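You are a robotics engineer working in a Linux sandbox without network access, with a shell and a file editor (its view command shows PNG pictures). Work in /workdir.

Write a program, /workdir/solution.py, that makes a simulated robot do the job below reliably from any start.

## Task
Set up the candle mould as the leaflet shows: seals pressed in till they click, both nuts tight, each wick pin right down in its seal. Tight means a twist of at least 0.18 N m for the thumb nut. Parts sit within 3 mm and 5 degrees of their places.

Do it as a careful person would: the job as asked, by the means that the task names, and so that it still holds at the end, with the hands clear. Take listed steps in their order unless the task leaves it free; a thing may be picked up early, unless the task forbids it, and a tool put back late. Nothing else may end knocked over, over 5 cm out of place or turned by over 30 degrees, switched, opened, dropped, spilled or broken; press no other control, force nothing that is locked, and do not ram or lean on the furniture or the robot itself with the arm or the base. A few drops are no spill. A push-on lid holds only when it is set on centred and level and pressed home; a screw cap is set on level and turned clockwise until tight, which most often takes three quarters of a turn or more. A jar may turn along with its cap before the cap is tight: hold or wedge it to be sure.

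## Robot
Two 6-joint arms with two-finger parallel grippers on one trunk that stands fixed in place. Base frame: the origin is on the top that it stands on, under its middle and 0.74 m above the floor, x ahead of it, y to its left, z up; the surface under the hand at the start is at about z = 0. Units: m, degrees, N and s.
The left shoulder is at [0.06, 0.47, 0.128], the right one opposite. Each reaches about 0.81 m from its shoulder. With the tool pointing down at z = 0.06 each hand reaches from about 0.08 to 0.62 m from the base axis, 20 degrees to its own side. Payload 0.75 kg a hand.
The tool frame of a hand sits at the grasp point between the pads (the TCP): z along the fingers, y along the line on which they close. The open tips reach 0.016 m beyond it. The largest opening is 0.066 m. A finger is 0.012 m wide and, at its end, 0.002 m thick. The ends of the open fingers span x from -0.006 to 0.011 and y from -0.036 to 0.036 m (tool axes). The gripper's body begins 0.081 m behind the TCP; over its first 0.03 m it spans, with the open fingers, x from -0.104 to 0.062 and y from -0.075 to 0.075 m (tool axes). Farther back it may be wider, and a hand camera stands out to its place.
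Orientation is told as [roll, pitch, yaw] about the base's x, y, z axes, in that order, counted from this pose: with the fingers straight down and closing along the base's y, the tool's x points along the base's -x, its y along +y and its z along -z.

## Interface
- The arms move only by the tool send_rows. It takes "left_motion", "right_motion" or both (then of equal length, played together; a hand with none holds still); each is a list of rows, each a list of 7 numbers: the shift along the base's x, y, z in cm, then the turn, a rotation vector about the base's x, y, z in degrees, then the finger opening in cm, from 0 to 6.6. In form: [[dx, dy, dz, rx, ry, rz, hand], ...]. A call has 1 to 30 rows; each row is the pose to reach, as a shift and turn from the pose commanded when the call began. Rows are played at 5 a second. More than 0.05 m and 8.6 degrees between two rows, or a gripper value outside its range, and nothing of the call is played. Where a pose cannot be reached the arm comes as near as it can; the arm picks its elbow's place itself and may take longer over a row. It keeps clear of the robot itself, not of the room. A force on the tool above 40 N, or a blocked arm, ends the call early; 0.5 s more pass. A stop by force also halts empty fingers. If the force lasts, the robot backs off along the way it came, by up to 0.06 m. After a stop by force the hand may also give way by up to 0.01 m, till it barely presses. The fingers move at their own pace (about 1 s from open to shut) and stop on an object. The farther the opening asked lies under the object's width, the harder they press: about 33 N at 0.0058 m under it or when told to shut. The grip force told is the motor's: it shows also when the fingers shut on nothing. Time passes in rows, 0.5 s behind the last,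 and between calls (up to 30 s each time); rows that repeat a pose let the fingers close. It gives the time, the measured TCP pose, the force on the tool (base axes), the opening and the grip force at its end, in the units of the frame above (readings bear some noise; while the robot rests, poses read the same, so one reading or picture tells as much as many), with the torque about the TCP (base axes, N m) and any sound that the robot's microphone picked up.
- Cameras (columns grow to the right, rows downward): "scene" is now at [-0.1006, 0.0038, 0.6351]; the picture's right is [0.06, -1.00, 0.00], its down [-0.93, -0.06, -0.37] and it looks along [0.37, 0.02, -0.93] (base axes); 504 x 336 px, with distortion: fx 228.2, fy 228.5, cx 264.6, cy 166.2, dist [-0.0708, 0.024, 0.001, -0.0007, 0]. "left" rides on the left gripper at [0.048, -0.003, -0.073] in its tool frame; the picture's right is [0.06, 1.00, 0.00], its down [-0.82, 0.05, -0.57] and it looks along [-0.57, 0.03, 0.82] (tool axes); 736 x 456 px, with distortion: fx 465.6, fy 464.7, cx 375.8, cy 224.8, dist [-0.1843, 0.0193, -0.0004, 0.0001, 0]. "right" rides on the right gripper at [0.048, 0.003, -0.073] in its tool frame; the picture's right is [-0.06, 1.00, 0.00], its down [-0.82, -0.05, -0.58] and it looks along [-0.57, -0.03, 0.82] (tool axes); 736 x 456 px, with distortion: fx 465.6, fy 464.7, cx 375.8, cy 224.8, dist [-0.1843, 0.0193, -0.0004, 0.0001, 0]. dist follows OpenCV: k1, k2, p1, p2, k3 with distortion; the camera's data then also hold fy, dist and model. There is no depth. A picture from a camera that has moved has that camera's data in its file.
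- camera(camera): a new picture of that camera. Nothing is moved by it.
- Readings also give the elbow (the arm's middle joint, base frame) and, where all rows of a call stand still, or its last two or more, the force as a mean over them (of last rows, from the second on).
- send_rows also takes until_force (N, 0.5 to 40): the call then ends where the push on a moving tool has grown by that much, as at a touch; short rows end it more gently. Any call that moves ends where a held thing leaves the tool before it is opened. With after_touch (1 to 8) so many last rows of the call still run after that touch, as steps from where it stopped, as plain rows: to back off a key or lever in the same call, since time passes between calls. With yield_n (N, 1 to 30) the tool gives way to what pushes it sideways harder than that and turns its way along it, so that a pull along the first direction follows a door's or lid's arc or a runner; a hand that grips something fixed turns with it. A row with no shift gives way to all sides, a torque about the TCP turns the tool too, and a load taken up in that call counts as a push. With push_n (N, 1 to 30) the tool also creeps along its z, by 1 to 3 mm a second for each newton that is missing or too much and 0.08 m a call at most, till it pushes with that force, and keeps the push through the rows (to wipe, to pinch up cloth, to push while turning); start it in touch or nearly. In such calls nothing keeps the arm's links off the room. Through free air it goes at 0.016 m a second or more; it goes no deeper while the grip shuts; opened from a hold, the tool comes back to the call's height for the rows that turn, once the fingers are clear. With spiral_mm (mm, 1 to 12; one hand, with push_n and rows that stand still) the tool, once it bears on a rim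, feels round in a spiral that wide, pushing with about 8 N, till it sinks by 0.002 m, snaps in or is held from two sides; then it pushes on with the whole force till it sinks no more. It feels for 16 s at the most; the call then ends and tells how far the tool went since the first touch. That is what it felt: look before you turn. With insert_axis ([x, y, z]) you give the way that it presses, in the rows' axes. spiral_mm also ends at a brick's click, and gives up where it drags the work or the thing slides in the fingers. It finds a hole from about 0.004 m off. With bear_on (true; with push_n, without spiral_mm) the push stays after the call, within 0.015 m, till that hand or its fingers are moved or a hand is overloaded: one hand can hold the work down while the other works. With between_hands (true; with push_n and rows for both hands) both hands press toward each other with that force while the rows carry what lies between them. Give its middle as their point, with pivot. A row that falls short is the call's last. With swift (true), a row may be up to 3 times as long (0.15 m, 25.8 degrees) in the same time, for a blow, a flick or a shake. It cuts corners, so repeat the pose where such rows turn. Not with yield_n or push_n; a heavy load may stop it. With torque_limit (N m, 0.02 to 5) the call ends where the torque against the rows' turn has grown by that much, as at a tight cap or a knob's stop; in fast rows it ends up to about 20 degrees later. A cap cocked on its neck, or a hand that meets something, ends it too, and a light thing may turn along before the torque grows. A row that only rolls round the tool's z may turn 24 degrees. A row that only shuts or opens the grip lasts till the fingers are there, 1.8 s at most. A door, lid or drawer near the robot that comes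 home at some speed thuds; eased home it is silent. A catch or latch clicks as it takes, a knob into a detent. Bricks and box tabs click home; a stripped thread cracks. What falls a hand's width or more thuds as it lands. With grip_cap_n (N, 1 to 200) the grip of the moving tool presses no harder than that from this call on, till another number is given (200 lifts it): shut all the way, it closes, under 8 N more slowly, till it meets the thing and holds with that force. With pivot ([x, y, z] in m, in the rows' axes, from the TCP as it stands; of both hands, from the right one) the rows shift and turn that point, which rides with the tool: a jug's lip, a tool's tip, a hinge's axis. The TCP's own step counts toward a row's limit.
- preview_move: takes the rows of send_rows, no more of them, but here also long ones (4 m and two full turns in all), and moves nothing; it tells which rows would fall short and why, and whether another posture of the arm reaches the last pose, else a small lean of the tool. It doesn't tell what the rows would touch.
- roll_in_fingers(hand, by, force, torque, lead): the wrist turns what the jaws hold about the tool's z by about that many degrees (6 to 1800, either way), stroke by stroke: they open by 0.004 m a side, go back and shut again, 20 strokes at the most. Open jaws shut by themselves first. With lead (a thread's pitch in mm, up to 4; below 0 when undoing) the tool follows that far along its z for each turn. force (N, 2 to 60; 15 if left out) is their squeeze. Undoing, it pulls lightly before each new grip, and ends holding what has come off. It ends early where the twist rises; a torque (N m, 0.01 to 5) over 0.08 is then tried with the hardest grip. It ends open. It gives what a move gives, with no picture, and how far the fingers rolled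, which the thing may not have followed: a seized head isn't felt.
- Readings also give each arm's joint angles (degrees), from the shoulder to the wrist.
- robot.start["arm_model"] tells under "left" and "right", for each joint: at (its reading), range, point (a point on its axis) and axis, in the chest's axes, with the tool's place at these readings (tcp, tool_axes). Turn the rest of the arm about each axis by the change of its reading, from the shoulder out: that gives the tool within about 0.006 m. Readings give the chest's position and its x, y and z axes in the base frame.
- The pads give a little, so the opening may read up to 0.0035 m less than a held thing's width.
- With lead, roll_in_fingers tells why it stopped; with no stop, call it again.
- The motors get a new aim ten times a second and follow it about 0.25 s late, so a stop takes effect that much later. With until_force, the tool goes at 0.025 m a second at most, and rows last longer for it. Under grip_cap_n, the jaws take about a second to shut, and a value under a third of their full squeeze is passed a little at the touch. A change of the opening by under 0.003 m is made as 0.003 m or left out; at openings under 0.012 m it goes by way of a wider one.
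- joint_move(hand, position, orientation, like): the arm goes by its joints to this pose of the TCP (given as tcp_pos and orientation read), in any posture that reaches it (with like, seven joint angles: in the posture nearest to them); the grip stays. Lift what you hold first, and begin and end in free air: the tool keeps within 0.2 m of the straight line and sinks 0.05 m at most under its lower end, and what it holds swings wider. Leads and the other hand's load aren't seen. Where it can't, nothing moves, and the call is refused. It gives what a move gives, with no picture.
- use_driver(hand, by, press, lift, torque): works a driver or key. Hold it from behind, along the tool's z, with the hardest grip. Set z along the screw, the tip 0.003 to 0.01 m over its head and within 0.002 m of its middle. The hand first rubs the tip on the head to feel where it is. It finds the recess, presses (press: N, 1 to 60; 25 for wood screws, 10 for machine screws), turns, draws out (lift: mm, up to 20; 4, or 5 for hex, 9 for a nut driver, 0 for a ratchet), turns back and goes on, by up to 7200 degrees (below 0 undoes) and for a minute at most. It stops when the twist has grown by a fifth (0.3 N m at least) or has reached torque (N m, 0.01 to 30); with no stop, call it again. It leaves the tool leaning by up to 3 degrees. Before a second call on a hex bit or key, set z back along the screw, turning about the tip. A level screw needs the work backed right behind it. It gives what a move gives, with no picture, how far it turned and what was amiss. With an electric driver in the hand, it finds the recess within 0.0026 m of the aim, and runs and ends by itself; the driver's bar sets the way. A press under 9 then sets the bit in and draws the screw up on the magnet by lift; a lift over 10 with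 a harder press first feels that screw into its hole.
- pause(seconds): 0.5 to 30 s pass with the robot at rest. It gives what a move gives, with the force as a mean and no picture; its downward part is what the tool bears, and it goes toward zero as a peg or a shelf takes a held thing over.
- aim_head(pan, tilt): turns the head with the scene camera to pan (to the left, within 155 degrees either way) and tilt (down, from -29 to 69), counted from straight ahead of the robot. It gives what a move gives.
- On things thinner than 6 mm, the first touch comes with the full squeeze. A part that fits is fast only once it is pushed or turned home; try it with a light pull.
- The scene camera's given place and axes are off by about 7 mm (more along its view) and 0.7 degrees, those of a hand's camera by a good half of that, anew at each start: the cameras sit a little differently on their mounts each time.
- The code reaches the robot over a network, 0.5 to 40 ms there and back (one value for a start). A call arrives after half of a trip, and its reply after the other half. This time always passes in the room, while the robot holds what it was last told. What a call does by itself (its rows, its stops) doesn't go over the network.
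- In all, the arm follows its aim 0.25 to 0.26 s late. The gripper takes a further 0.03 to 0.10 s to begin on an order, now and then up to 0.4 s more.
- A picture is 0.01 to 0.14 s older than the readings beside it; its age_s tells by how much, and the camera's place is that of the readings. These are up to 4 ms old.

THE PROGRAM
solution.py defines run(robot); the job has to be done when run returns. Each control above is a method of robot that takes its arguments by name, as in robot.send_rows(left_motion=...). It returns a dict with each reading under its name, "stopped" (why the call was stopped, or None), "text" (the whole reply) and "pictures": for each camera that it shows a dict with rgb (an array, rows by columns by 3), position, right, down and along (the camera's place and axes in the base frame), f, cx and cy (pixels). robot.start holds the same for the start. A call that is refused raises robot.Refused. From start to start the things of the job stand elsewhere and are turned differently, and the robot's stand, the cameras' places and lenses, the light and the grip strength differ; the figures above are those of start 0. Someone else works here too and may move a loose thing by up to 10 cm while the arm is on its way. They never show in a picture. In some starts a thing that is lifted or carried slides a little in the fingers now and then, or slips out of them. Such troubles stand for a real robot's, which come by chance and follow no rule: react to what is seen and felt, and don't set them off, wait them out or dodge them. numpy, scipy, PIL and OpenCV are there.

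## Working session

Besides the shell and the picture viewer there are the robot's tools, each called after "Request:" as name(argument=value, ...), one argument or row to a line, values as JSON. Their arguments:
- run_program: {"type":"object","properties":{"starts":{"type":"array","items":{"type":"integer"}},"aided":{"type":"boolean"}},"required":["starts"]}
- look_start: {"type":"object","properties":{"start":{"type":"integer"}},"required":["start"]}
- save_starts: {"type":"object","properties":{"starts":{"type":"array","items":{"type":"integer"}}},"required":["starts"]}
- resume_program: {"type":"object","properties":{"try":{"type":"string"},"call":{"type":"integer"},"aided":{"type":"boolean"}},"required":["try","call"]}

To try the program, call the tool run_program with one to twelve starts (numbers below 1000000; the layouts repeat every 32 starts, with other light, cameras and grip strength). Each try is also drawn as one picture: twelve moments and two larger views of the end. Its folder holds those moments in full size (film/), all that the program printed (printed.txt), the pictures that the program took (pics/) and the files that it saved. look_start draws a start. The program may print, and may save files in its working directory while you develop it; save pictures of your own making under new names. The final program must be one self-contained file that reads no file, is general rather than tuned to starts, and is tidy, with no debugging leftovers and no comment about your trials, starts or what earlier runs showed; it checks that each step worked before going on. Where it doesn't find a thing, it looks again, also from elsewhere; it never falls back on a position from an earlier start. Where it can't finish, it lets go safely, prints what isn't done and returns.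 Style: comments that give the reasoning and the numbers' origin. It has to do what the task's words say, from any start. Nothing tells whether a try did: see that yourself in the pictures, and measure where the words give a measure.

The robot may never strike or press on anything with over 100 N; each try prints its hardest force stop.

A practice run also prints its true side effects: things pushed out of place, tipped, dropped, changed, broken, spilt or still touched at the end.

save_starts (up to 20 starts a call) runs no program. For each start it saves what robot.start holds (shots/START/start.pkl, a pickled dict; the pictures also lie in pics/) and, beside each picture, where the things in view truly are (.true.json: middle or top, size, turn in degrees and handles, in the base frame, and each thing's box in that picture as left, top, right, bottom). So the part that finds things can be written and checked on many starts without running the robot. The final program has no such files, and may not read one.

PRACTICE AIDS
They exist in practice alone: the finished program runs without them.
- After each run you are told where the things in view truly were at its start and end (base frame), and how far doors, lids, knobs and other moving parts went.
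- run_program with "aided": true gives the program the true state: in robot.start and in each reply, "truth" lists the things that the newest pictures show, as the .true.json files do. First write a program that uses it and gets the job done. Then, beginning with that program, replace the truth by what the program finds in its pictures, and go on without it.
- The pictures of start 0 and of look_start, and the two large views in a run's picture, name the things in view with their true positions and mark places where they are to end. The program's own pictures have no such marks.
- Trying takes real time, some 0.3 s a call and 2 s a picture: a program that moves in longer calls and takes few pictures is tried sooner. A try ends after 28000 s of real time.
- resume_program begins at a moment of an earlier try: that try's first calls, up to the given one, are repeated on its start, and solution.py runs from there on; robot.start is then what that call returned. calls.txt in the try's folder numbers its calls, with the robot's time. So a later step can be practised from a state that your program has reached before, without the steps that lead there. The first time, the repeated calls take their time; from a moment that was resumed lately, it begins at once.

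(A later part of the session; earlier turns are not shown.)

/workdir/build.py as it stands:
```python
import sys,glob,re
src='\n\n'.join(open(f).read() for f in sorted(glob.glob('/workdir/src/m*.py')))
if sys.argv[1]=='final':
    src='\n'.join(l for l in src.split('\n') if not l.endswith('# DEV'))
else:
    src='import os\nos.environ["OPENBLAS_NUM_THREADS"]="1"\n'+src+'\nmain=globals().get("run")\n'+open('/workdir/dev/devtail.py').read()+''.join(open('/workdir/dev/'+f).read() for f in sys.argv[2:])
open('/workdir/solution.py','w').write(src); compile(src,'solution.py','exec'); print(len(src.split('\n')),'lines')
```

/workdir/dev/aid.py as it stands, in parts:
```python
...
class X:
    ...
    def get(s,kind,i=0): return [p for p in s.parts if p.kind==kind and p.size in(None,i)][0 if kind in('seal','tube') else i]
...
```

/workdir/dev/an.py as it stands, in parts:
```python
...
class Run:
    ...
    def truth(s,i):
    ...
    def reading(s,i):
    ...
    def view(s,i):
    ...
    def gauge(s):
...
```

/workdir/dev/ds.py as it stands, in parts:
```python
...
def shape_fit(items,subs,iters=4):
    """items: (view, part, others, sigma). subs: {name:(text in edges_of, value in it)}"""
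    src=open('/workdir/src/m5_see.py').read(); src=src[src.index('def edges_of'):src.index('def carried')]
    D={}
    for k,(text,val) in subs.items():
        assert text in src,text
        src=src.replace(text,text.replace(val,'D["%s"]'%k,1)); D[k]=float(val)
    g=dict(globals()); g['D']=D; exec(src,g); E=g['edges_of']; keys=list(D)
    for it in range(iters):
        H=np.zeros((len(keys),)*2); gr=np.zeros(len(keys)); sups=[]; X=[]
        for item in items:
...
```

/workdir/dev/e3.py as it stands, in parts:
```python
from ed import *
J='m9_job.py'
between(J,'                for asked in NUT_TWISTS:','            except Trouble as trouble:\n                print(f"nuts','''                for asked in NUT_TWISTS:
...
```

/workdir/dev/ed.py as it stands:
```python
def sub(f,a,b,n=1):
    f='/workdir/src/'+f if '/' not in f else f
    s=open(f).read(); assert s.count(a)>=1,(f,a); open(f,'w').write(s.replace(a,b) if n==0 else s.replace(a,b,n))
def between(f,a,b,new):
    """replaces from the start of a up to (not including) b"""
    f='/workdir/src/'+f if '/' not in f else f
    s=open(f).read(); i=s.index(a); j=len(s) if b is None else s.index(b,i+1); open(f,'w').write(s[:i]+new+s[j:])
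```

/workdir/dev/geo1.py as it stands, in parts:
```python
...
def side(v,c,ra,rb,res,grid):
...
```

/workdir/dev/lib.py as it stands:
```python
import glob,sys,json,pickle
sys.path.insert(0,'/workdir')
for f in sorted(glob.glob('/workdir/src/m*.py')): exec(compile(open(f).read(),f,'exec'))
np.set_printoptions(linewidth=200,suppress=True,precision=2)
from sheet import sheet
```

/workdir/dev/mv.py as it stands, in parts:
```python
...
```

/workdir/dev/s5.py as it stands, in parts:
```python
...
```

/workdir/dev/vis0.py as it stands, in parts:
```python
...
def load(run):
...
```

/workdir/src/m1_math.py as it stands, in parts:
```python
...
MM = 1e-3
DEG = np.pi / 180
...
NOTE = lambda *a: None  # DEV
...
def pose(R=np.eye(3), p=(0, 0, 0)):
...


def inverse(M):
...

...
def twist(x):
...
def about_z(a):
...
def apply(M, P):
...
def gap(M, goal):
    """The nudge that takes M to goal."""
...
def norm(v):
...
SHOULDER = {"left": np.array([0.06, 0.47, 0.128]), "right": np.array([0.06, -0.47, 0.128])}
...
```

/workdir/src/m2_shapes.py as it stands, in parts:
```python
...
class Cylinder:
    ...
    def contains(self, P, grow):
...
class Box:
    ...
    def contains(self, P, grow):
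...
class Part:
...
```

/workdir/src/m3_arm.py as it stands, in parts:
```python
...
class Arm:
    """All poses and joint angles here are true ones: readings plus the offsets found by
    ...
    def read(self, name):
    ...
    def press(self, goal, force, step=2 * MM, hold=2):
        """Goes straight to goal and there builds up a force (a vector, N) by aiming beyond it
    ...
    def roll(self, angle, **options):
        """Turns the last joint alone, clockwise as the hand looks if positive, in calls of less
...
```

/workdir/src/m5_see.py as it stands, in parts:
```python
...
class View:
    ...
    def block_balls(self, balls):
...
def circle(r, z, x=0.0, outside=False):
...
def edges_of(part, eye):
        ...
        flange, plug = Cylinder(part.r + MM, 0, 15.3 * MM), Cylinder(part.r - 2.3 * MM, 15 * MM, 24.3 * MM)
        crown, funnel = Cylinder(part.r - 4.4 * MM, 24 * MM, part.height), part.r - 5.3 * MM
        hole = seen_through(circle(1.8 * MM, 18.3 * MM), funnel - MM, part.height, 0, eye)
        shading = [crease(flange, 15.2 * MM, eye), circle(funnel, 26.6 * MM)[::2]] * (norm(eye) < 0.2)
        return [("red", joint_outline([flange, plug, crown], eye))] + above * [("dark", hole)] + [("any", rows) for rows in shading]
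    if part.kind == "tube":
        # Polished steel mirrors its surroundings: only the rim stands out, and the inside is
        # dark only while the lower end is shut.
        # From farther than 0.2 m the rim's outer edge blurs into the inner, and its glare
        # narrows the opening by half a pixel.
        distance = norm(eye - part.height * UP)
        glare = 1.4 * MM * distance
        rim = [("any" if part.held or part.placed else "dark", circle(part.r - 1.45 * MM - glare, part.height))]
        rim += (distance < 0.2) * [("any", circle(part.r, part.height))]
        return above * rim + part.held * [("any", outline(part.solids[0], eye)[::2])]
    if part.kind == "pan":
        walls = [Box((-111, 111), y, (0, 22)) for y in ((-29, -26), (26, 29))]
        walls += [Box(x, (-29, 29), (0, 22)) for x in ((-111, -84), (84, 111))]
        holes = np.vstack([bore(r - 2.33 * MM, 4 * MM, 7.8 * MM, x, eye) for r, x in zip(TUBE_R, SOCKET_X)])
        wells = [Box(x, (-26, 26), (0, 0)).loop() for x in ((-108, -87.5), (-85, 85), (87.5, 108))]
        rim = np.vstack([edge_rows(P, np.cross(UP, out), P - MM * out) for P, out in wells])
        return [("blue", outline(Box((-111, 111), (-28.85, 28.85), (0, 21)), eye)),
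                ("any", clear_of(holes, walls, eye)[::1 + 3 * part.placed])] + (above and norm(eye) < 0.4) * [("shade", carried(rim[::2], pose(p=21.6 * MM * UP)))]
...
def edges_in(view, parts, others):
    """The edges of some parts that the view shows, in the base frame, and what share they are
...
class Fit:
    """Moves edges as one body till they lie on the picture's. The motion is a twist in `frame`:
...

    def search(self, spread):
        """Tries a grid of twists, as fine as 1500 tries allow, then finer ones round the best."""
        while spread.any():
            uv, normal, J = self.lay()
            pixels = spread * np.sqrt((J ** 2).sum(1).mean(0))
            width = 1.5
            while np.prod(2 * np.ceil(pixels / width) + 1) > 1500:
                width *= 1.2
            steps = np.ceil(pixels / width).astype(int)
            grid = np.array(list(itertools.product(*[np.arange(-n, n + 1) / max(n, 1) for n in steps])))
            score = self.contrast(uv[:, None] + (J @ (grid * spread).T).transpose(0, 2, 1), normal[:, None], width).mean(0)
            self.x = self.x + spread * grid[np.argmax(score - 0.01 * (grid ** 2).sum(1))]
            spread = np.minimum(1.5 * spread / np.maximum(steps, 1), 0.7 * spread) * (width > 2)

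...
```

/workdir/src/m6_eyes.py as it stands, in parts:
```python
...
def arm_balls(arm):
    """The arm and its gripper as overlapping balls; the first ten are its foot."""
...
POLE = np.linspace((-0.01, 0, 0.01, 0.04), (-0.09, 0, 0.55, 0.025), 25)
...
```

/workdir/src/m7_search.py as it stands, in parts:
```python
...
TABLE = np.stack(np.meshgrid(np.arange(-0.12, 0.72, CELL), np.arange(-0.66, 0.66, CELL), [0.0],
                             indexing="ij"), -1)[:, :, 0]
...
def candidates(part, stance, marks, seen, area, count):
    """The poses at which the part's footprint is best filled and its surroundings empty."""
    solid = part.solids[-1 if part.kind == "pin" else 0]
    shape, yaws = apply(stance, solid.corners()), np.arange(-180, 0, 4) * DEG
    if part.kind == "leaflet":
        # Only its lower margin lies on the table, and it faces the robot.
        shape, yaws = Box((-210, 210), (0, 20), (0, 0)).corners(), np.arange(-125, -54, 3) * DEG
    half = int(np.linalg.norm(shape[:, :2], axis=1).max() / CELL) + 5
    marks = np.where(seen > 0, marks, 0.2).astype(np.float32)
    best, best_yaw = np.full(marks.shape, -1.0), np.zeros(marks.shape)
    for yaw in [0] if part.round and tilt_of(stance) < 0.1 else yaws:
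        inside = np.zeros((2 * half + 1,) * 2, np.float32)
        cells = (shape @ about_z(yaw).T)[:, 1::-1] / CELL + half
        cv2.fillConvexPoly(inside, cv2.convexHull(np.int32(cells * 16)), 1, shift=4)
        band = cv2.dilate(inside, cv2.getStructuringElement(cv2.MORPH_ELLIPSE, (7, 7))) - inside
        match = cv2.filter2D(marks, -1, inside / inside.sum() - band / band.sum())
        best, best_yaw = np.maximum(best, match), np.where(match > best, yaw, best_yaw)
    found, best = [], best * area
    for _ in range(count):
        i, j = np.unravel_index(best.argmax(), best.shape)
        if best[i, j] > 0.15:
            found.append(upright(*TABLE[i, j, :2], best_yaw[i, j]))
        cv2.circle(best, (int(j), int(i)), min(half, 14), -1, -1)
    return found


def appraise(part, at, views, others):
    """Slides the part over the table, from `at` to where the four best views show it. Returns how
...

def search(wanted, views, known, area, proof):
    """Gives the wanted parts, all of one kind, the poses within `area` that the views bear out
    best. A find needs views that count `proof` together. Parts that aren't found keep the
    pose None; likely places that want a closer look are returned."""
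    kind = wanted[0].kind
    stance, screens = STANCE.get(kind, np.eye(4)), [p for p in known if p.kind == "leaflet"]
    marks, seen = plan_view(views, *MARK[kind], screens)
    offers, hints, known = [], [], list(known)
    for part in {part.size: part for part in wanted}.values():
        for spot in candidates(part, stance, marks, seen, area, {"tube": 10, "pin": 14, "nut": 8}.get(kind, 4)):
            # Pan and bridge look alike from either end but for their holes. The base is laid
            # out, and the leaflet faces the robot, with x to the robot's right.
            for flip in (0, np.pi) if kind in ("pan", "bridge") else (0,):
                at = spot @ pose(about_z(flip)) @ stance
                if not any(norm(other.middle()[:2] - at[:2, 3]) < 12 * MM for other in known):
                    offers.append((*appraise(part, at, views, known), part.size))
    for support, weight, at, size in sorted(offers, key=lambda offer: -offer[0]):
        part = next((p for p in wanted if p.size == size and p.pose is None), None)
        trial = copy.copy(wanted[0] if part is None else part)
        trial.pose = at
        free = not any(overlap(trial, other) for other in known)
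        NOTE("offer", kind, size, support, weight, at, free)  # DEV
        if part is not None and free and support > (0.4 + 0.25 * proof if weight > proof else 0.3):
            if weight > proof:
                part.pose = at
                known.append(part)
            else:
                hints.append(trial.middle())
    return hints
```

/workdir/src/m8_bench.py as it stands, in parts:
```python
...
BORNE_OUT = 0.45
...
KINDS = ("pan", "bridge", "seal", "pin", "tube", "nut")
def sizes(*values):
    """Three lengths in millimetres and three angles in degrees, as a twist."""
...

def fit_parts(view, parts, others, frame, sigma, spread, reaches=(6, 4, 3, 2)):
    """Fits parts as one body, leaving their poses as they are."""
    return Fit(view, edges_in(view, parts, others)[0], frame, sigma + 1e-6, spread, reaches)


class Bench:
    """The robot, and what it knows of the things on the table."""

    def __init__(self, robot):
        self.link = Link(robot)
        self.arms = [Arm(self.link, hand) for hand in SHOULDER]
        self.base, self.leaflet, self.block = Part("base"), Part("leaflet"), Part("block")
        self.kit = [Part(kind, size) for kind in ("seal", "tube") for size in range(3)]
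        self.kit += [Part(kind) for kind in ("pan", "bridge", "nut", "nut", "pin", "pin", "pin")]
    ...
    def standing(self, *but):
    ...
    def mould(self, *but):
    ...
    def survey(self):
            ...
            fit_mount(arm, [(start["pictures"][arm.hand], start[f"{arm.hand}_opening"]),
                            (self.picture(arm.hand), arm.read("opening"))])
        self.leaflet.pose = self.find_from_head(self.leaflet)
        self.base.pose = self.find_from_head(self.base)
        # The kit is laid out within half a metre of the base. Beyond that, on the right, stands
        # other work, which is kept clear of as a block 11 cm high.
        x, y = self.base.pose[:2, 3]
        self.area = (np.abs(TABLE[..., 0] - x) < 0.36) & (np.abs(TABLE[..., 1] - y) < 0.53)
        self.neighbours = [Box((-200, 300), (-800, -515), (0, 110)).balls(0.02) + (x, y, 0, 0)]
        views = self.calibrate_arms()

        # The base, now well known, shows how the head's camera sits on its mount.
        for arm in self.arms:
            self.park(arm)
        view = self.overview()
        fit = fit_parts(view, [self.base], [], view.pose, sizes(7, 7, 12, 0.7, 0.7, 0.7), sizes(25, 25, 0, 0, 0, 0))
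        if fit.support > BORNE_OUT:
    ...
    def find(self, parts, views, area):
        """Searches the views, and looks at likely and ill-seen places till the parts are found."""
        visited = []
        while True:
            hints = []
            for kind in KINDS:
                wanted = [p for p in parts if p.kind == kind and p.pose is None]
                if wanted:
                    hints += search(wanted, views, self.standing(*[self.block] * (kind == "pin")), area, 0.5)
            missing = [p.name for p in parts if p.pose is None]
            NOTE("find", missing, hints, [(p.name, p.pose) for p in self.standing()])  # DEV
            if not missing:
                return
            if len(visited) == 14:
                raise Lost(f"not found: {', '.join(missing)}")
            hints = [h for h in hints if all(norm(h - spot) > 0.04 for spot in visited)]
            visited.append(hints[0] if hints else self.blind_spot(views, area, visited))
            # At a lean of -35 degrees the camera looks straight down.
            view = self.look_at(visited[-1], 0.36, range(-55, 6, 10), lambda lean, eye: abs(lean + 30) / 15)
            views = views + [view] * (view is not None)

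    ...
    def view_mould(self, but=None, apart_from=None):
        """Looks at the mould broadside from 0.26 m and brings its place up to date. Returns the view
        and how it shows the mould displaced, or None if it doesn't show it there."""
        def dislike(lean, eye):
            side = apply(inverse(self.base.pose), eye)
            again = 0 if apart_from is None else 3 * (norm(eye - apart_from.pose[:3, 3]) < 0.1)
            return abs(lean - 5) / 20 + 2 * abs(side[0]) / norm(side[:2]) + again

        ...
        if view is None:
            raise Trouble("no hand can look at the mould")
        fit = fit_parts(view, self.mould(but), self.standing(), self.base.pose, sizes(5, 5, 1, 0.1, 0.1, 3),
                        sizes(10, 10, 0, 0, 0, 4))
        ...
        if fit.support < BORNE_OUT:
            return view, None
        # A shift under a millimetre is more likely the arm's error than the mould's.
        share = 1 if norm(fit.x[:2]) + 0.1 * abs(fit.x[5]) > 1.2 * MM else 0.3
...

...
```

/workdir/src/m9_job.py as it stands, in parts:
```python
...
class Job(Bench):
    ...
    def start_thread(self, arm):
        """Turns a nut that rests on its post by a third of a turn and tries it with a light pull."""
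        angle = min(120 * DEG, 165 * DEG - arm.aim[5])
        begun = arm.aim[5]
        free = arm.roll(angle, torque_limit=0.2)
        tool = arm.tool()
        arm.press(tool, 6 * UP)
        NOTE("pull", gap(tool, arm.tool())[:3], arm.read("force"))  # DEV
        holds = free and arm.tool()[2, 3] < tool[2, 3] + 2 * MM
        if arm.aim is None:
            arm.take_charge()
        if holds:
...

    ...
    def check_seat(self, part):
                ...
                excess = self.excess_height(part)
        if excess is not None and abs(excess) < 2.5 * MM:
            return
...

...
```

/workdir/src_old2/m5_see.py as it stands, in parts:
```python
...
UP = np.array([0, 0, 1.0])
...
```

View /workdir/v/a.png

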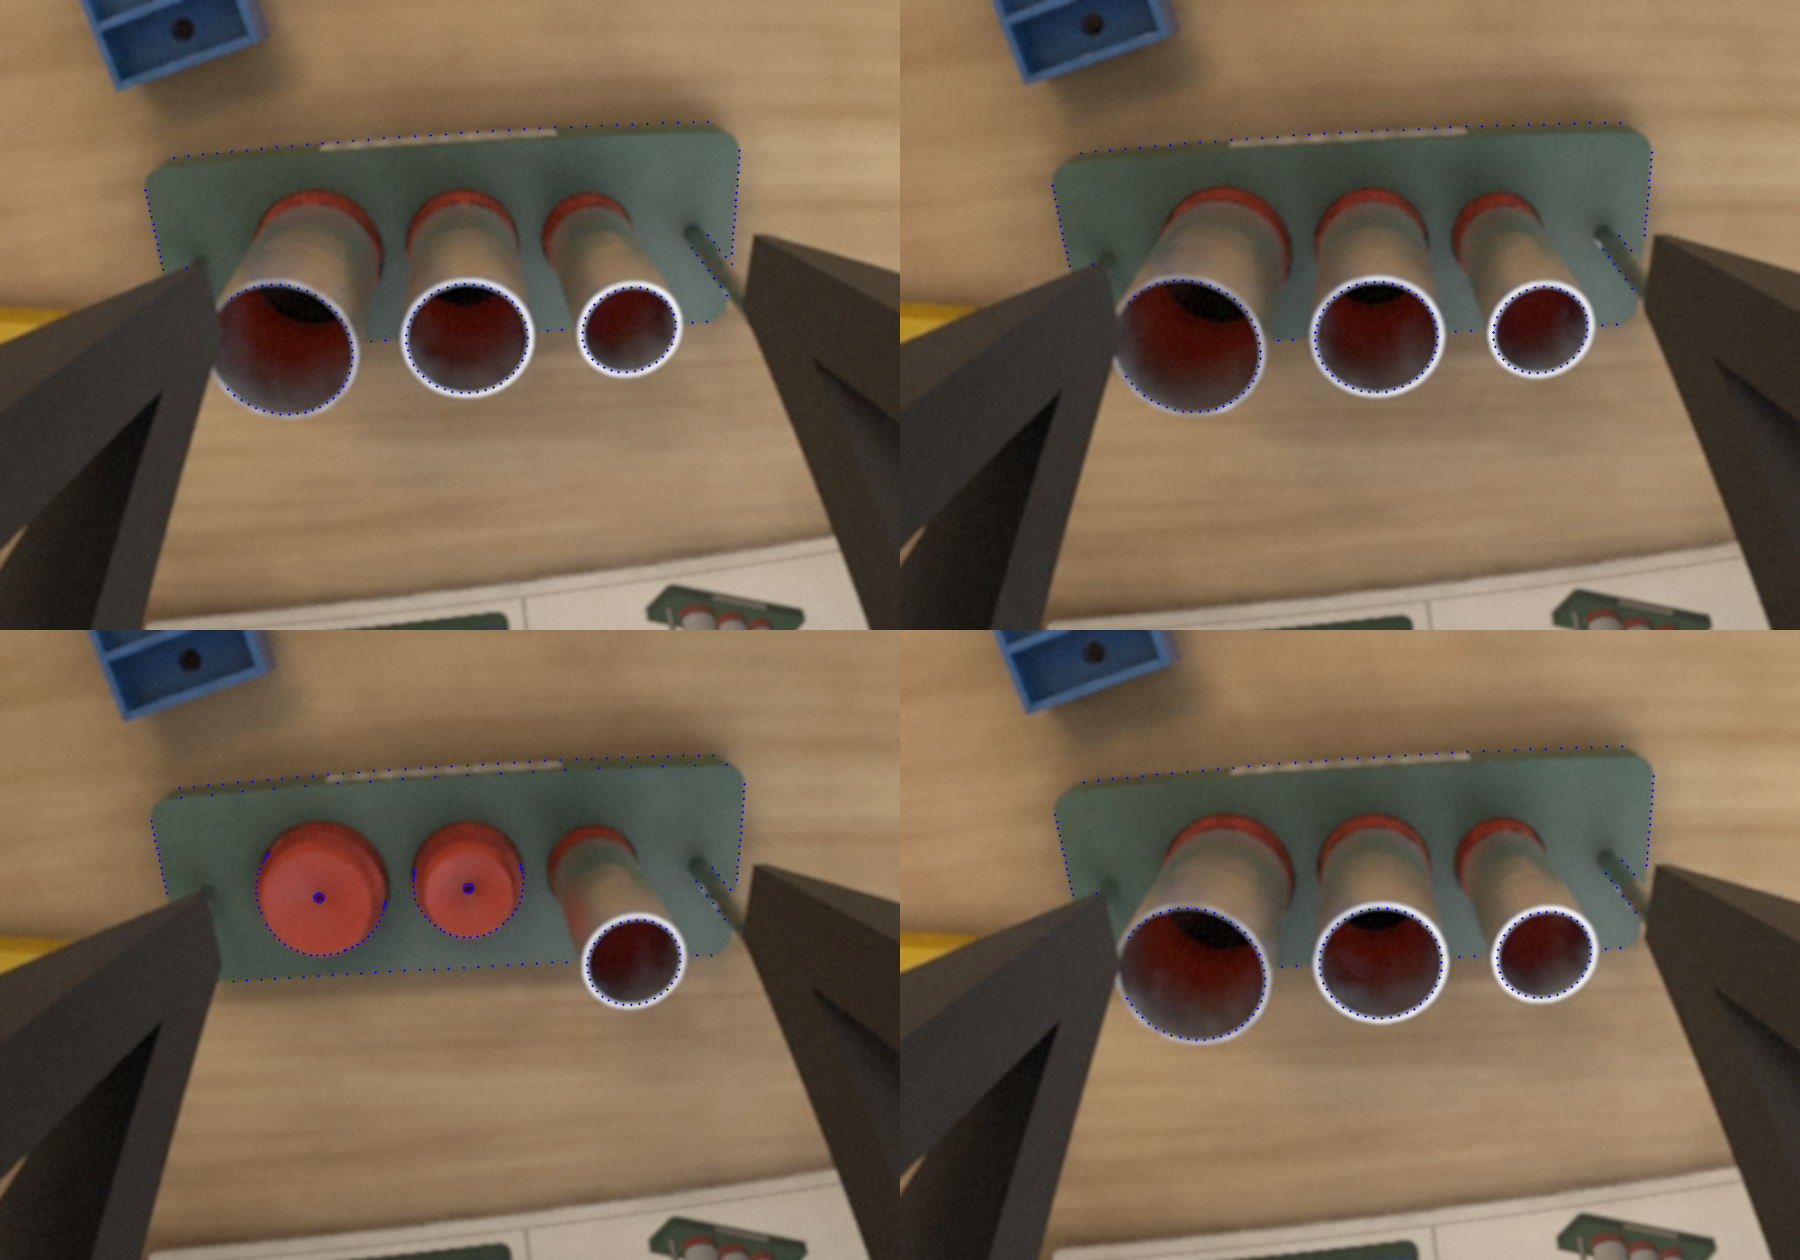

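```bash
cd /workdir/dev && BUT=pan python3 mv.py 035_start19 244; python3 - <<'E'
from an import *
import os
for d in sorted(glob.glob('/workdir/runs/03[15]_*')):
    log,notes=pickle.load(open(d+'/log.pkl','rb')); out=[]
    for k,n in enumerate(notes):
        if n[1]=='pull':
            st=[m for m in notes[:k] if m[1]=='stage'][-1]; h='left' if 'left_motion' in log[n[0]][1] else 'right'
            rows=np.array(log[n[0]][1][h+'_motion'])[-1]
            out.append('[z%.1f rise %.1f F%.0f cmd %.0f]'%(st[4][2]/MM,n[2][2]/MM,log[n[0]][2].get(h+'_mean force',n[3])[2],rows[2]*10))
    print(os.path.basename(d),*out)
E
python3 s5.py 035_start21 283 294 nut,base
```

```text
244 (-0.3 -0.1 0.1|0.0 -0.0 0.0) 0.50 [1.   0.54 0.35 0.51]
031_start10 [z0.8 rise 0.2 F-18 cmd 14] [z1.5 rise 8.9 F-4 cmd 17] [z0.8 rise 0.3 F-21 cmd 16]
031_start11 [z0.7 rise 0.2 F-21 cmd 14] [z0.9 rise 0.1 F-19 cmd 17]
031_start13 [z0.8 rise 0.4 F-21 cmd 14]
031_start15 [z1.4 rise 0.0 F-13 cmd 13] [z1.2 rise 1.0 F-20 cmd 16]
031_start16 [z0.9 rise -0.0 F-8 cmd 15] [z0.4 rise 0.2 F-23 cmd 13]
031_start2 [z1.2 rise 1.0 F-21 cmd 16] [z0.1 rise 1.1 F-18 cmd 14]
031_start6 [z1.6 rise 1.1 F-20 cmd 14] [z0.8 rise 0.1 F-16 cmd 16]
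031_start9 [z1.8 rise 0.7 F-20 cmd 16] [z1.2 rise 0.1 F-17 cmd 14]
035_start17 [z-0.1 rise 0.1 F-17 cmd 16] [z0.1 rise 0.1 F-18 cmd 14]
035_start18
035_start19 [z-0.3 rise 0.3 F-22 cmd 14] [z0.2 rise 0.2 F-20 cmd 16]
035_start21 [z-0.3 rise 5.1 F-24 cmd 18] [z0.1 rise 3.5 F-24 cmd 18] [z2.9 rise 10.3 F-6 cmd 16] [z0.2 rise 0.7 F-24 cmd 17] [z-0.1 rise 0.1 F-11 cmd 12]
035_start22 [z-0.5 rise 0.1 F-14 cmd 13] [z0.7 rise 0.2 F-16 cmd 16]
035_start23 [z-0.1 rise 0.2 F-18 cmd 14] [z-0.1 rise 0.1 F-20 cmd 16]
035_start24 [z-0.0 rise 0.3 F-21 cmd 14] [z0.1 rise 0.2 F-20 cmd 16]
035_start26
284 send r 311.8 -38.9 180.9 F 12 21 6 T-0.01 o26.6   tnut:304,-28,166 t1 y53 | tnut:471,-157,8 t0 y-140 | mbas:304,70,76 t0 y-90
285 send r 309.5 -39.7 179.7 F 9 15 1 T0.03 o26.6   tnut:302,-29,164 t0 y54
286 send r 309.8 -39.0 179.6 F 4 8 -2 T-0.01 o26.6   tnut:303,-28,164 t1 y54
287 send r 311.0 -38.3 180.0 F 8 14 1 T0.03 o26.6   tnut:304,-28,164 t1 y54
288 send r 310.6 -38.6 170.2 F -4 -7 1 T-0.02 o26.6   tnut:303,-28,155 t0 y54
289 send r 310.5 -38.4 170.0 F -8 -17 -16 T0.05 o26.6   tnut:303,-28,154 t0 y-66
290 send r 308.9 -37.9 173.6 F -10 -17 -24 T-0.07 o26.3   tnut:302,-28,155 t0 y-59 | mbas:303,70,76 t0 y-91
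291 send r 309.1 -38.4 173.6 F 10 16 6 T-0.03 o26.3   tnut:302,-28,155 t0 y61
292 send r 310.9 -38.8 193.2 F 2 2 -6 T-0.01 o26.3   tnut:304,-28,174 t1 y61
293 send r 287.4 -474.4 325.2 F 8 -0 6 T0.01 o26.3   tnut:288,-473,306 t1 y-17
294 send l 200.2 103.3 263.9 F -2 8 -4 T-0.01 o65.9   tnut:287,-473,306 t1 y-17 | mbas:303,70,76 t0 y-91
```

View /workdir/v/a.png

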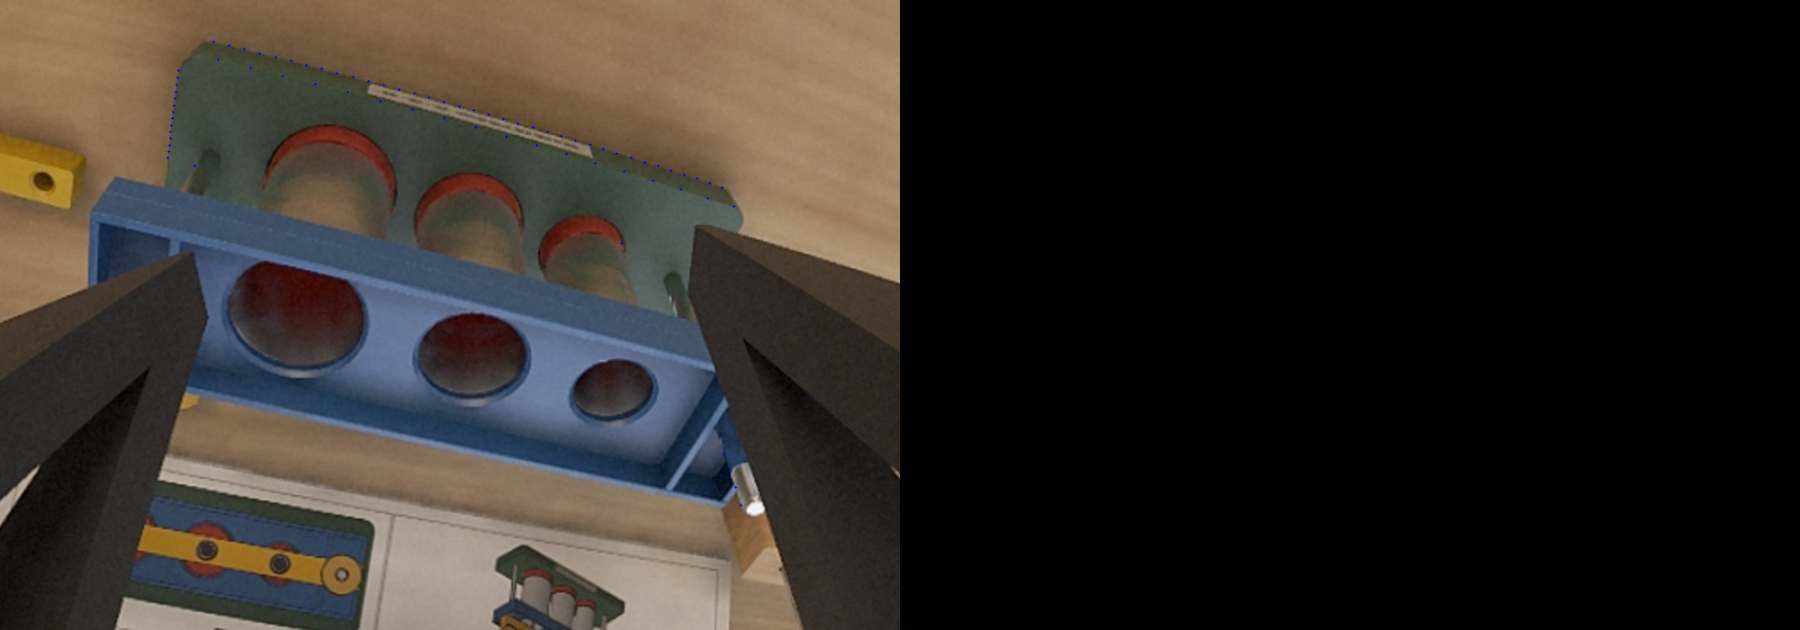

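```bash
cd /workdir/dev && cat sl.py; python3 sl.py '03[15]' | cut -c1-200
```

```text
from an import *
import os
# slides: the held part's true centre in the tool frame, call by call
for d in sorted(glob.glob('/workdir/runs/%s_*'%sys.argv[1])):
    r=Run(os.path.basename(d)); out=[]; lifts=0
    cal=[n for n in r.notes if n[1]=='calibration']
    if not cal: continue
    cal=cal[-1]; G=r.gauge()
    for n in r.notes:
        if n[1]!='grip': continue
        lifts+=1
        i=n[0]; k=r.log[i][1]; h='left' if 'left_motion' in k else 'right'; off,sh,_=cal[3][h=='right']
        kind,size=next((v for kk,v in NAMES.items() if Part(*v).name==n[2]))
        prev=None; j=i
        while j<len(r.log):
            name,k,R=r.log[j]
            if 'time' in R:
                if R[h+'_grip_force']<10: break
                Rm=Rotation.from_euler('xyz',R[h+'_orientation'],degrees=True).as_matrix()
                tool=inverse(G)@forward(sh,joints_for(pose(p=SHOULDER[h]),pose(Rm@FINGERS_DOWN,R[h+'_tcp_pos']))+off)
                T=[t for t in r.truth(j) if NAMES.get(t['name'])==(kind,size)]
                if T:
                    t=min(T,key=lambda t:norm(tool[:3,3]-t['centre'])); L=apply(inverse(tool),t['centre'])
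                    if prev is not None and norm(L-prev)>2.6*MM and norm(L)<.09: out.append('%d %s %s t%d F%.0f'%(j,n[2],((L-prev)/MM).round(),t['tilt'],norm(R[h+'_force'])))
                    prev=L if norm(L)<.09 else prev
            j+=1
    print(os.path.basename(d),lifts,out)
031_start10 17 []
031_start11 14 []
031_start13 15 ['222 small tube [-2.  1.  4.] t8 F11', '323 pan [1. 0. 7.] t1 F10', '481 nut [1. 0. 2.] t4 F21']
031_start15 15 ['151 large seal [-3. -1.  2.] t3 F6', '159 large seal [-2. -0. -2.] t0 F27', '251 pan [-1. -0.  3.] t4 F11']
031_start16 15 []
031_start2 13 ['197 large tube [ 3. -1. -0.] t0 F23', '286 bridge [2. 2. 1.] t1 F19', '825 pin [-16.  -2.   9.] t2 F7', '826 pin [ 2.  3. -2.] t5 F4']
031_start6 14 []
031_start9 15 []
035_start17 15 ['100 medium seal [-1. -2.  3.] t1 F5', '149 small tube [ 6.  1. 16.] t2 F8']
035_start18 19 ['65 small seal [-1. -0.  3.] t12 F4', '98 medium seal [ 1. -1.  4.] t4 F8', '349 large tube [-0.  0.  5.] t14 F11', '499 large tube [-2.  2. -0.] t24 F6', '578 large tube [ 2. -2.  5.]
035_start19 15 ['205 large tube [ 3. -0.  6.] t0 F27', '229 pan [ 0. -0.  4.] t0 F18', '375 nut [ 1.  4. 46.] t0 F1', '654 pin [2. 0. 3.] t1 F25']
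035_start21 15 ['278 nut [ 1. -0.  4.] t0 F31', '290 nut [-1.  0.  3.] t0 F31']
035_start22 14 []
035_start23 14 []
035_start24 14 ['266 bridge [0. 0. 3.] t0 F20']
035_start26 0 []
```

```bash
cd /workdir/dev && python3 - <<'E'
from ed import *
between('m5_see.py','        # From farther than 0.2 m the rim','        return above * rim','''        # Glare widens the rim by half a pixel a side, and from farther than 0.2 m its outer edge
        # blurs into the inner.
        distance = norm(eye - part.height * UP)
        glare = 1.1 * MM * distance
        rim = [("any" if part.held or part.placed else "dark", circle(part.r - 1.61 * MM - glare, part.height))]
        rim += (distance < 0.2) * [("any", circle(part.r - 0.24 * MM + glare, part.height))]
''')
f='m9_job.py'
sub(f,'''        if excess is not None and abs(excess) < 2.5 * MM:''','''        # Nothing can sit too low; a little of that is the error of a steep view.
        if excess is not None and -5 * MM < excess < 2.5 * MM:''')
between(f,'        """Turns a nut that rests','        if arm.aim is None:','''        """Turns a nut that rests on its post by a third of a turn and tries it with a light pull.
        A loose one rises by 6 mm; one that holds stays, or at least shows as a force."""
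        angle = min(120 * DEG, 165 * DEG - arm.aim[5])
        begun = arm.aim[5]
        free = arm.roll(angle, torque_limit=0.2)
        tool = arm.tool()
        arm.press(tool, 4 * UP)
        NOTE("pull", gap(tool, arm.tool())[:3], arm.read("force"))  # DEV
        holds = free and (arm.tool()[2, 3] < tool[2, 3] + 2 * MM or arm.read("force")[2] < -16)
''')
f='m8_bench.py'
between(f,'def fit_parts(','class Bench:','''def fit_parts(view, parts, others, frame, sigma, spread, reaches=(6, 4, 3, 2)):
    """Fits parts as one body, leaving their poses as they are. A coarse search may lock onto
    the wrong one of two parallel edges, so the parts are also tried where they are expected."""
    edges = edges_in(view, parts, others)[0]
    fits = [Fit(view, edges, frame, sigma + 1e-6, spread * share, reaches) for share in (1, 0.15)[:1 + spread.any()]]
    return max(fits, key=lambda fit: fit.support)


''')
sub(f,'return abs(lean - 5) / 20 + 2 * abs(side[0]) / norm(side[:2]) + again','return ((lean - 5) / 18) ** 2 + 1.5 * abs(side[0]) / norm(side[:2]) + again')
between(f,'        fit = fit_parts(view, self.mould(but)','        # A shift under a millimetre','''        for parts in (self.mould(but), self.mould()):
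            fit = fit_parts(view, parts, self.standing(), self.base.pose, sizes(5, 5, 1, 0.1, 0.1, 3), sizes(10, 10, 0, 0, 0, 4))
            NOTE("mould", fit.x, fit.support, fit.count)  # DEV
            if fit.support > BORNE_OUT:
                break
        else:
            return view, None
''')
sub(f,'''        """Looks at the mould broadside from 0.26 m and brings its place up to date. Returns the view
        and how it shows the mould displaced, or None if it doesn't show it there."""''','''        """Looks at the mould from 0.26 m, broadside and at a slant if it can, and brings its place up
        to date; a part in doubt is left out of that if the rest shows well enough. Returns the
        view and how it shows the mould displaced, or None if it doesn't show it there."""''')
sub(f,'''area, 0.5)''','''area, 0.5, 1 + len(visited))''')
sub(f,'''        self.neighbours = [Box''','''        for foot in SHOULDER.values():
            self.area &= np.linalg.norm(TABLE[..., :2] - foot[:2], axis=2) > 0.11
        self.area &= np.linalg.norm(TABLE - (-0.02, 0, 0), axis=2) > 0.06
        self.neighbours = [Box''')
f='m7_search.py'
sub(f,'def search(wanted, views, known, area, proof):','def search(wanted, views, known, area, proof, effort=1):')
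sub(f,'''A find needs views that count `proof` together. Parts that aren't found keep the
    pose None; likely places that want a closer look are returned."""''','''A find needs views that count `proof` together; effort multiplies the places that are
    tried. Parts that aren't found keep the pose None; likely places that want a closer look
    are returned."""''')
between(f,'    for part in {part.size: part','    for support, weight, at, size in','''    area = area & ~footprints(known)
    for part in {part.size: part for part in wanted}.values():
        for spot in candidates(part, stance, marks, seen, area, effort * {"tube": 10, "pin": 14, "nut": 8}.get(kind, 4)):
            # Pan and bridge look alike from either end but for their holes. The base is laid
            # out, and the leaflet faces the robot, with x to the robot's right.
            for flip in (0, np.pi) if kind in ("pan", "bridge") else (0,):
                offers.append((*appraise(part, spot @ pose(about_z(flip)) @ stance, views, known), part.size))
''')
sub(f,'def search(','''def footprints(parts):
    """The cells of the table on which the parts stand."""
    P, taken = TABLE.reshape(-1, 3) + 6 * MM * UP, np.zeros(TABLE.shape[:2], bool)
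    for part in parts:
        taken |= part.solids[0].contains(apply(inverse(part.pose), P), 6 * MM).reshape(taken.shape)
    return taken


def search(''')
sub(f,'if best[i, j] > 0.15:','if best[i, j] > 0.12:')
E
grep -n "def blind_spot" -A10 ../src/m8_bench.py; cat ds.py | head -40
```

```text
224:    def blind_spot(self, views, area, visited):
225-        """The middle of the largest part of the area that no view shows well."""
226-        behind = apply(inverse(self.leaflet.pose), TABLE)
227-        area = area & ((behind[..., 1] < -0.02) | (np.abs(behind[..., 0]) > 0.22))
228-        for foot in (*SHOULDER.values(), (-0.12, 0)):
229-            area = area & (np.linalg.norm(TABLE[..., :2] - foot[:2], axis=2) > 0.13)
230-        lack = cv2.blur(area * np.exp(-2 * plan_view(views, "red", 0.04, [self.leaflet])[1]), (61, 61)) * area
231-        for spot in visited:
232-            lack *= np.linalg.norm(TABLE - spot * (1, 1, 0), axis=2) > 0.1
233-        return TABLE[np.unravel_index(lack.argmax(), lack.shape)] + 0.04 * UP
234-
from an import *
import re,os
class FakeLink:
    def note(s,*a): pass
def q_read_of(R,h):
    return joints_for(pose(p=SHOULDER[h]),pose(Rotation.from_euler('xyz',R[h+'_orientation'],degrees=True).as_matrix()@FINGERS_DOWN,R[h+'_tcp_pos']))
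def recal(r):
    """calibration of a run with the present base model -> {hand:(offset,shoulder,mount)}, base pose"""
    f=r.dir+'/recal.pkl'; cal=[n for n in r.notes if n[1]=='calibration'][-1]
    if int(r.dir.split('/')[-1][:3])>=25: return dict(zip(SHOULDER,cal[3])),cal[4]
    if os.path.exists(f): return pickle.load(open(f,'rb'))
    b=Bench.__new__(Bench); b.arms=[Arm(FakeLink(),h) for h in SHOULDER]; b.base=Part('base',None,cal[4]); A={a.hand:a for a in b.arms}
    for a,(o,s,m) in zip(b.arms,cal[3]):
        a.offset,a.shoulder=o,s
        I=[i for i,c in r.files if c==a.hand][:2]
        fit_mount(a,[({**r.log[i][2]['pictures'][a.hand],'rgb':cv2.imread(r.files[i,a.hand])[:,:,::-1].copy()},r.reading(i)[a.hand+'_opening']) for i in I]); a.mount=m
    V=[]
    for n in r.notes:
        if n[1]=='view' and n[2]!='scene' and n[0]<=cal[0]:
            v=r.view(n[0]); v.arm=A[n[2]]; v.q_read=q_read_of(r.reading(n[0]),n[2]); v.pose=v.arm.tool(v.q_read+v.arm.offset)@v.arm.mount; V.append(v)
    b.calibrate_on(V); out={h:(a.offset,a.shoulder,a.mount) for h,a in A.items()},b.base.pose
    pickle.dump(out,open(f,'wb')); return out
def views_of(name,scene=False):
    r=Run(name); cal,B=recal(r); G=None
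    for i in range(len(r.log)):
        b=[p for p in parts_from_truth(r.truth(i)) if p.kind=='base']
        if b: G=B@inverse(b[0].pose); break
    for n in r.notes:
        if n[1]!='view' or n[2]=='scene': continue
        i=n[0]; v=r.view(i); o,s,m=cal[n[2]]; v.tool=forward(s,q_read_of(r.reading(i),n[2])+o); v.pose=v.tool@m; v.run=name
        T=[t for t in r.truth(i) if t['name'] in NAMES]; P=parts_from_truth(T)[:len(T)]
        for p,t in zip(P,T):
            p.tilt=t['tilt']; p.pose[2,3]=t['centre'][2]-p.height/2 if p.pose[2,3]>.006 else p.pose[2,3]
            p.pose=G@p.pose; p.held=norm(apply(p.pose,(0,0,p.height-.01))-v.tool[:3,3])<.03 and v.opening<.06 and p.pose[2,3]>.02 and p.kind!='base'
            if not p.held and p.kind!='base' and abs(p.pose[2,3]-SEAT_Z[p.kind])<2*MM: p.placed=True; p.pose[2,3]=SEAT_Z[p.kind]
        yield v,P
def shape_fit(items,subs,iters=4):
    """items: (view, part, others, sigma). subs: {name:(text in edges_of, value in it)}"""
    src=open('/workdir/src/m5_see.py').read(); src=src[src.index('def edges_of'):src.index('def carried')]
    D={}
```

```bash
cd /workdir/dev && cat > fs.py <<'E'
from ds import *
import time
for d in sorted(glob.glob('/workdir/runs/%s'%sys.argv[1])):
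    r=Run(os.path.basename(d)); G=r.gauge(); cal=[n for n in r.notes if n[1]=='calibration'][-1]; C=dict(zip(SHOULDER,cal[3]))
    F=[n for n in r.notes if n[1]=='find']; end=next((n for n in F if not n[2]),F[2] if len(F)>2 else F[-1]); V=[]
    base=Part('base',None,cal[4]); leaf=Part('leaflet',None,dict(F[0][4])['leaflet'])
    for n in r.notes:
        if n[1]!='view' or n[0]>end[0]: continue
        v=r.view(n[0]); R=r.reading(n[0]); arms=[]
        for h in SHOULDER:
            a=Arm(type('L',(),{'latest':R})(),h); a.offset,a.shoulder,a.mount=C[h]; arms.append(a)
        if n[2]=='scene':
            if n[0]<cal[0]: continue
            v.slack=7*MM; v.block_balls(np.vstack([POLE]+[arm_balls(a) for a in arms]))
            fit=fit_parts(v,[base],[],v.pose,sizes(7,7,12,.7,.7,.7),sizes(25,25,0,0,0,0)); v.pose=v.pose@inverse(twist(fit.x))
        else:
            a=arms[n[2]=='right']; v.pose=a.tool()@a.mount; v.block_balls(np.vstack([POLE]+[arm_balls(b)[:10 if b is a else None] for b in arms]))
        V.append(v)
    x,y=base.pose[:2,3]; area=(np.abs(TABLE[...,0]-x)<.36)&(np.abs(TABLE[...,1]-y)<.53)
    for foot in SHOULDER.values(): area&=np.linalg.norm(TABLE[...,:2]-foot[:2],axis=2)>.11
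    area&=np.linalg.norm(TABLE-(-.02,0,0),axis=2)>.06
    T={}
    for i in range(end[0]+1):
        for t in r.truth(i):
            if t['name'] in NAMES: T[t['name'],tuple(np.round(t['centre'],2))]=t
    for effort in map(int,sys.argv[2:]):
        kit=[Part(k,s) for k in('seal','tube') for s in range(3)]+[Part(k) for k in('pan','bridge','nut','nut','pin','pin','pin')]; t0=time.time(); best=[]
        N=[]; NOTE=lambda *a:N.append(a)
        for kind in KINDS:
            search([p for p in kit if p.kind==kind],V,[base,leaf]+[p for p in kit if p.pose is not None],area,.5,effort)
        err=lambda kind,size,at:min(norm(apply(G,t['centre'])[:2]-at[:2,3]) for t in T.values() if NAMES[t['name']]==(kind,size))/MM
        false=sorted([(round(a[3],2),a[1],round(a[4],1)) for a in N if a[6] and a[4]>.5 and err(a[1],a[2],a[5])>8])[-2:]
        print(os.path.basename(d),effort,'%.0fs'%(time.time()-t0),'missing',[p.name for p in kit if p.pose is None],'max err %.1f'%max(err(p.kind,p.size,p.pose) for p in kit if p.pose is not None),[(float(a),b,float(c)) for a,b,c in false],flush=True)
E
(python3 fs.py '031_*' 1 5 > /tmp/a.txt &) ; python3 fs.py '035_*' 1 5; sleep 15; cat /tmp/a.txt
```

```text
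035_start17 1 25s missing [] max err 1.8 []
035_start17 5 32s missing [] max err 1.8 []
035_start18 1 20s missing [] max err 2.9 []
035_start18 5 36s missing [] max err 2.9 []
035_start19 1 22s missing [] max err 1.4 []
035_start19 5 36s missing [] max err 1.4 []
035_start21 1 19s missing [] max err 1.3 []
035_start21 5 36s missing [] max err 1.3 []
035_start22 1 20s missing [] max err 2.0 []
035_start22 5 36s missing [] max err 2.0 []
035_start23 1 22s missing [] max err 2.5 []
035_start23 5 34s missing [] max err 2.5 []
035_start24 1 27s missing [] max err 2.0 []
035_start24 5 38s missing [] max err 2.0 []
035_start26 1 22s missing ['small tube'] max err 1.6 []
035_start26 5 33s missing [] max err 1.6 []
031_start10 1 23s missing [] max err 1.7 []
031_start10 5 47s missing [] max err 1.7 []
031_start11 1 21s missing [] max err 1.3 []
031_start11 5 35s missing [] max err 1.3 []
031_start13 1 27s missing [] max err 1.9 []
031_start13 5 43s missing [] max err 1.9 []
031_start15 1 26s missing [] max err 1.9 []
031_start15 5 47s missing [] max err 1.9 []
031_start16 1 19s missing [] max err 1.3 []
031_start16 5 38s missing [] max err 1.3 []
031_start2 1 26s missing [] max err 3.0 []
031_start2 5 39s missing [] max err 3.0 []
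031_start6 1 24s missing [] max err 1.3 []
031_start6 5 37s missing [] max err 1.3 []
031_start9 1 18s missing [] max err 1.4 []
```

```bash
cd /workdir && python3 build.py dev && free -m
```

```text
2316 lines
               total        used        free      shared  buff/cache   available
Mem:            3984         369        3335          13         508        3615
Swap:              0           0           0
```

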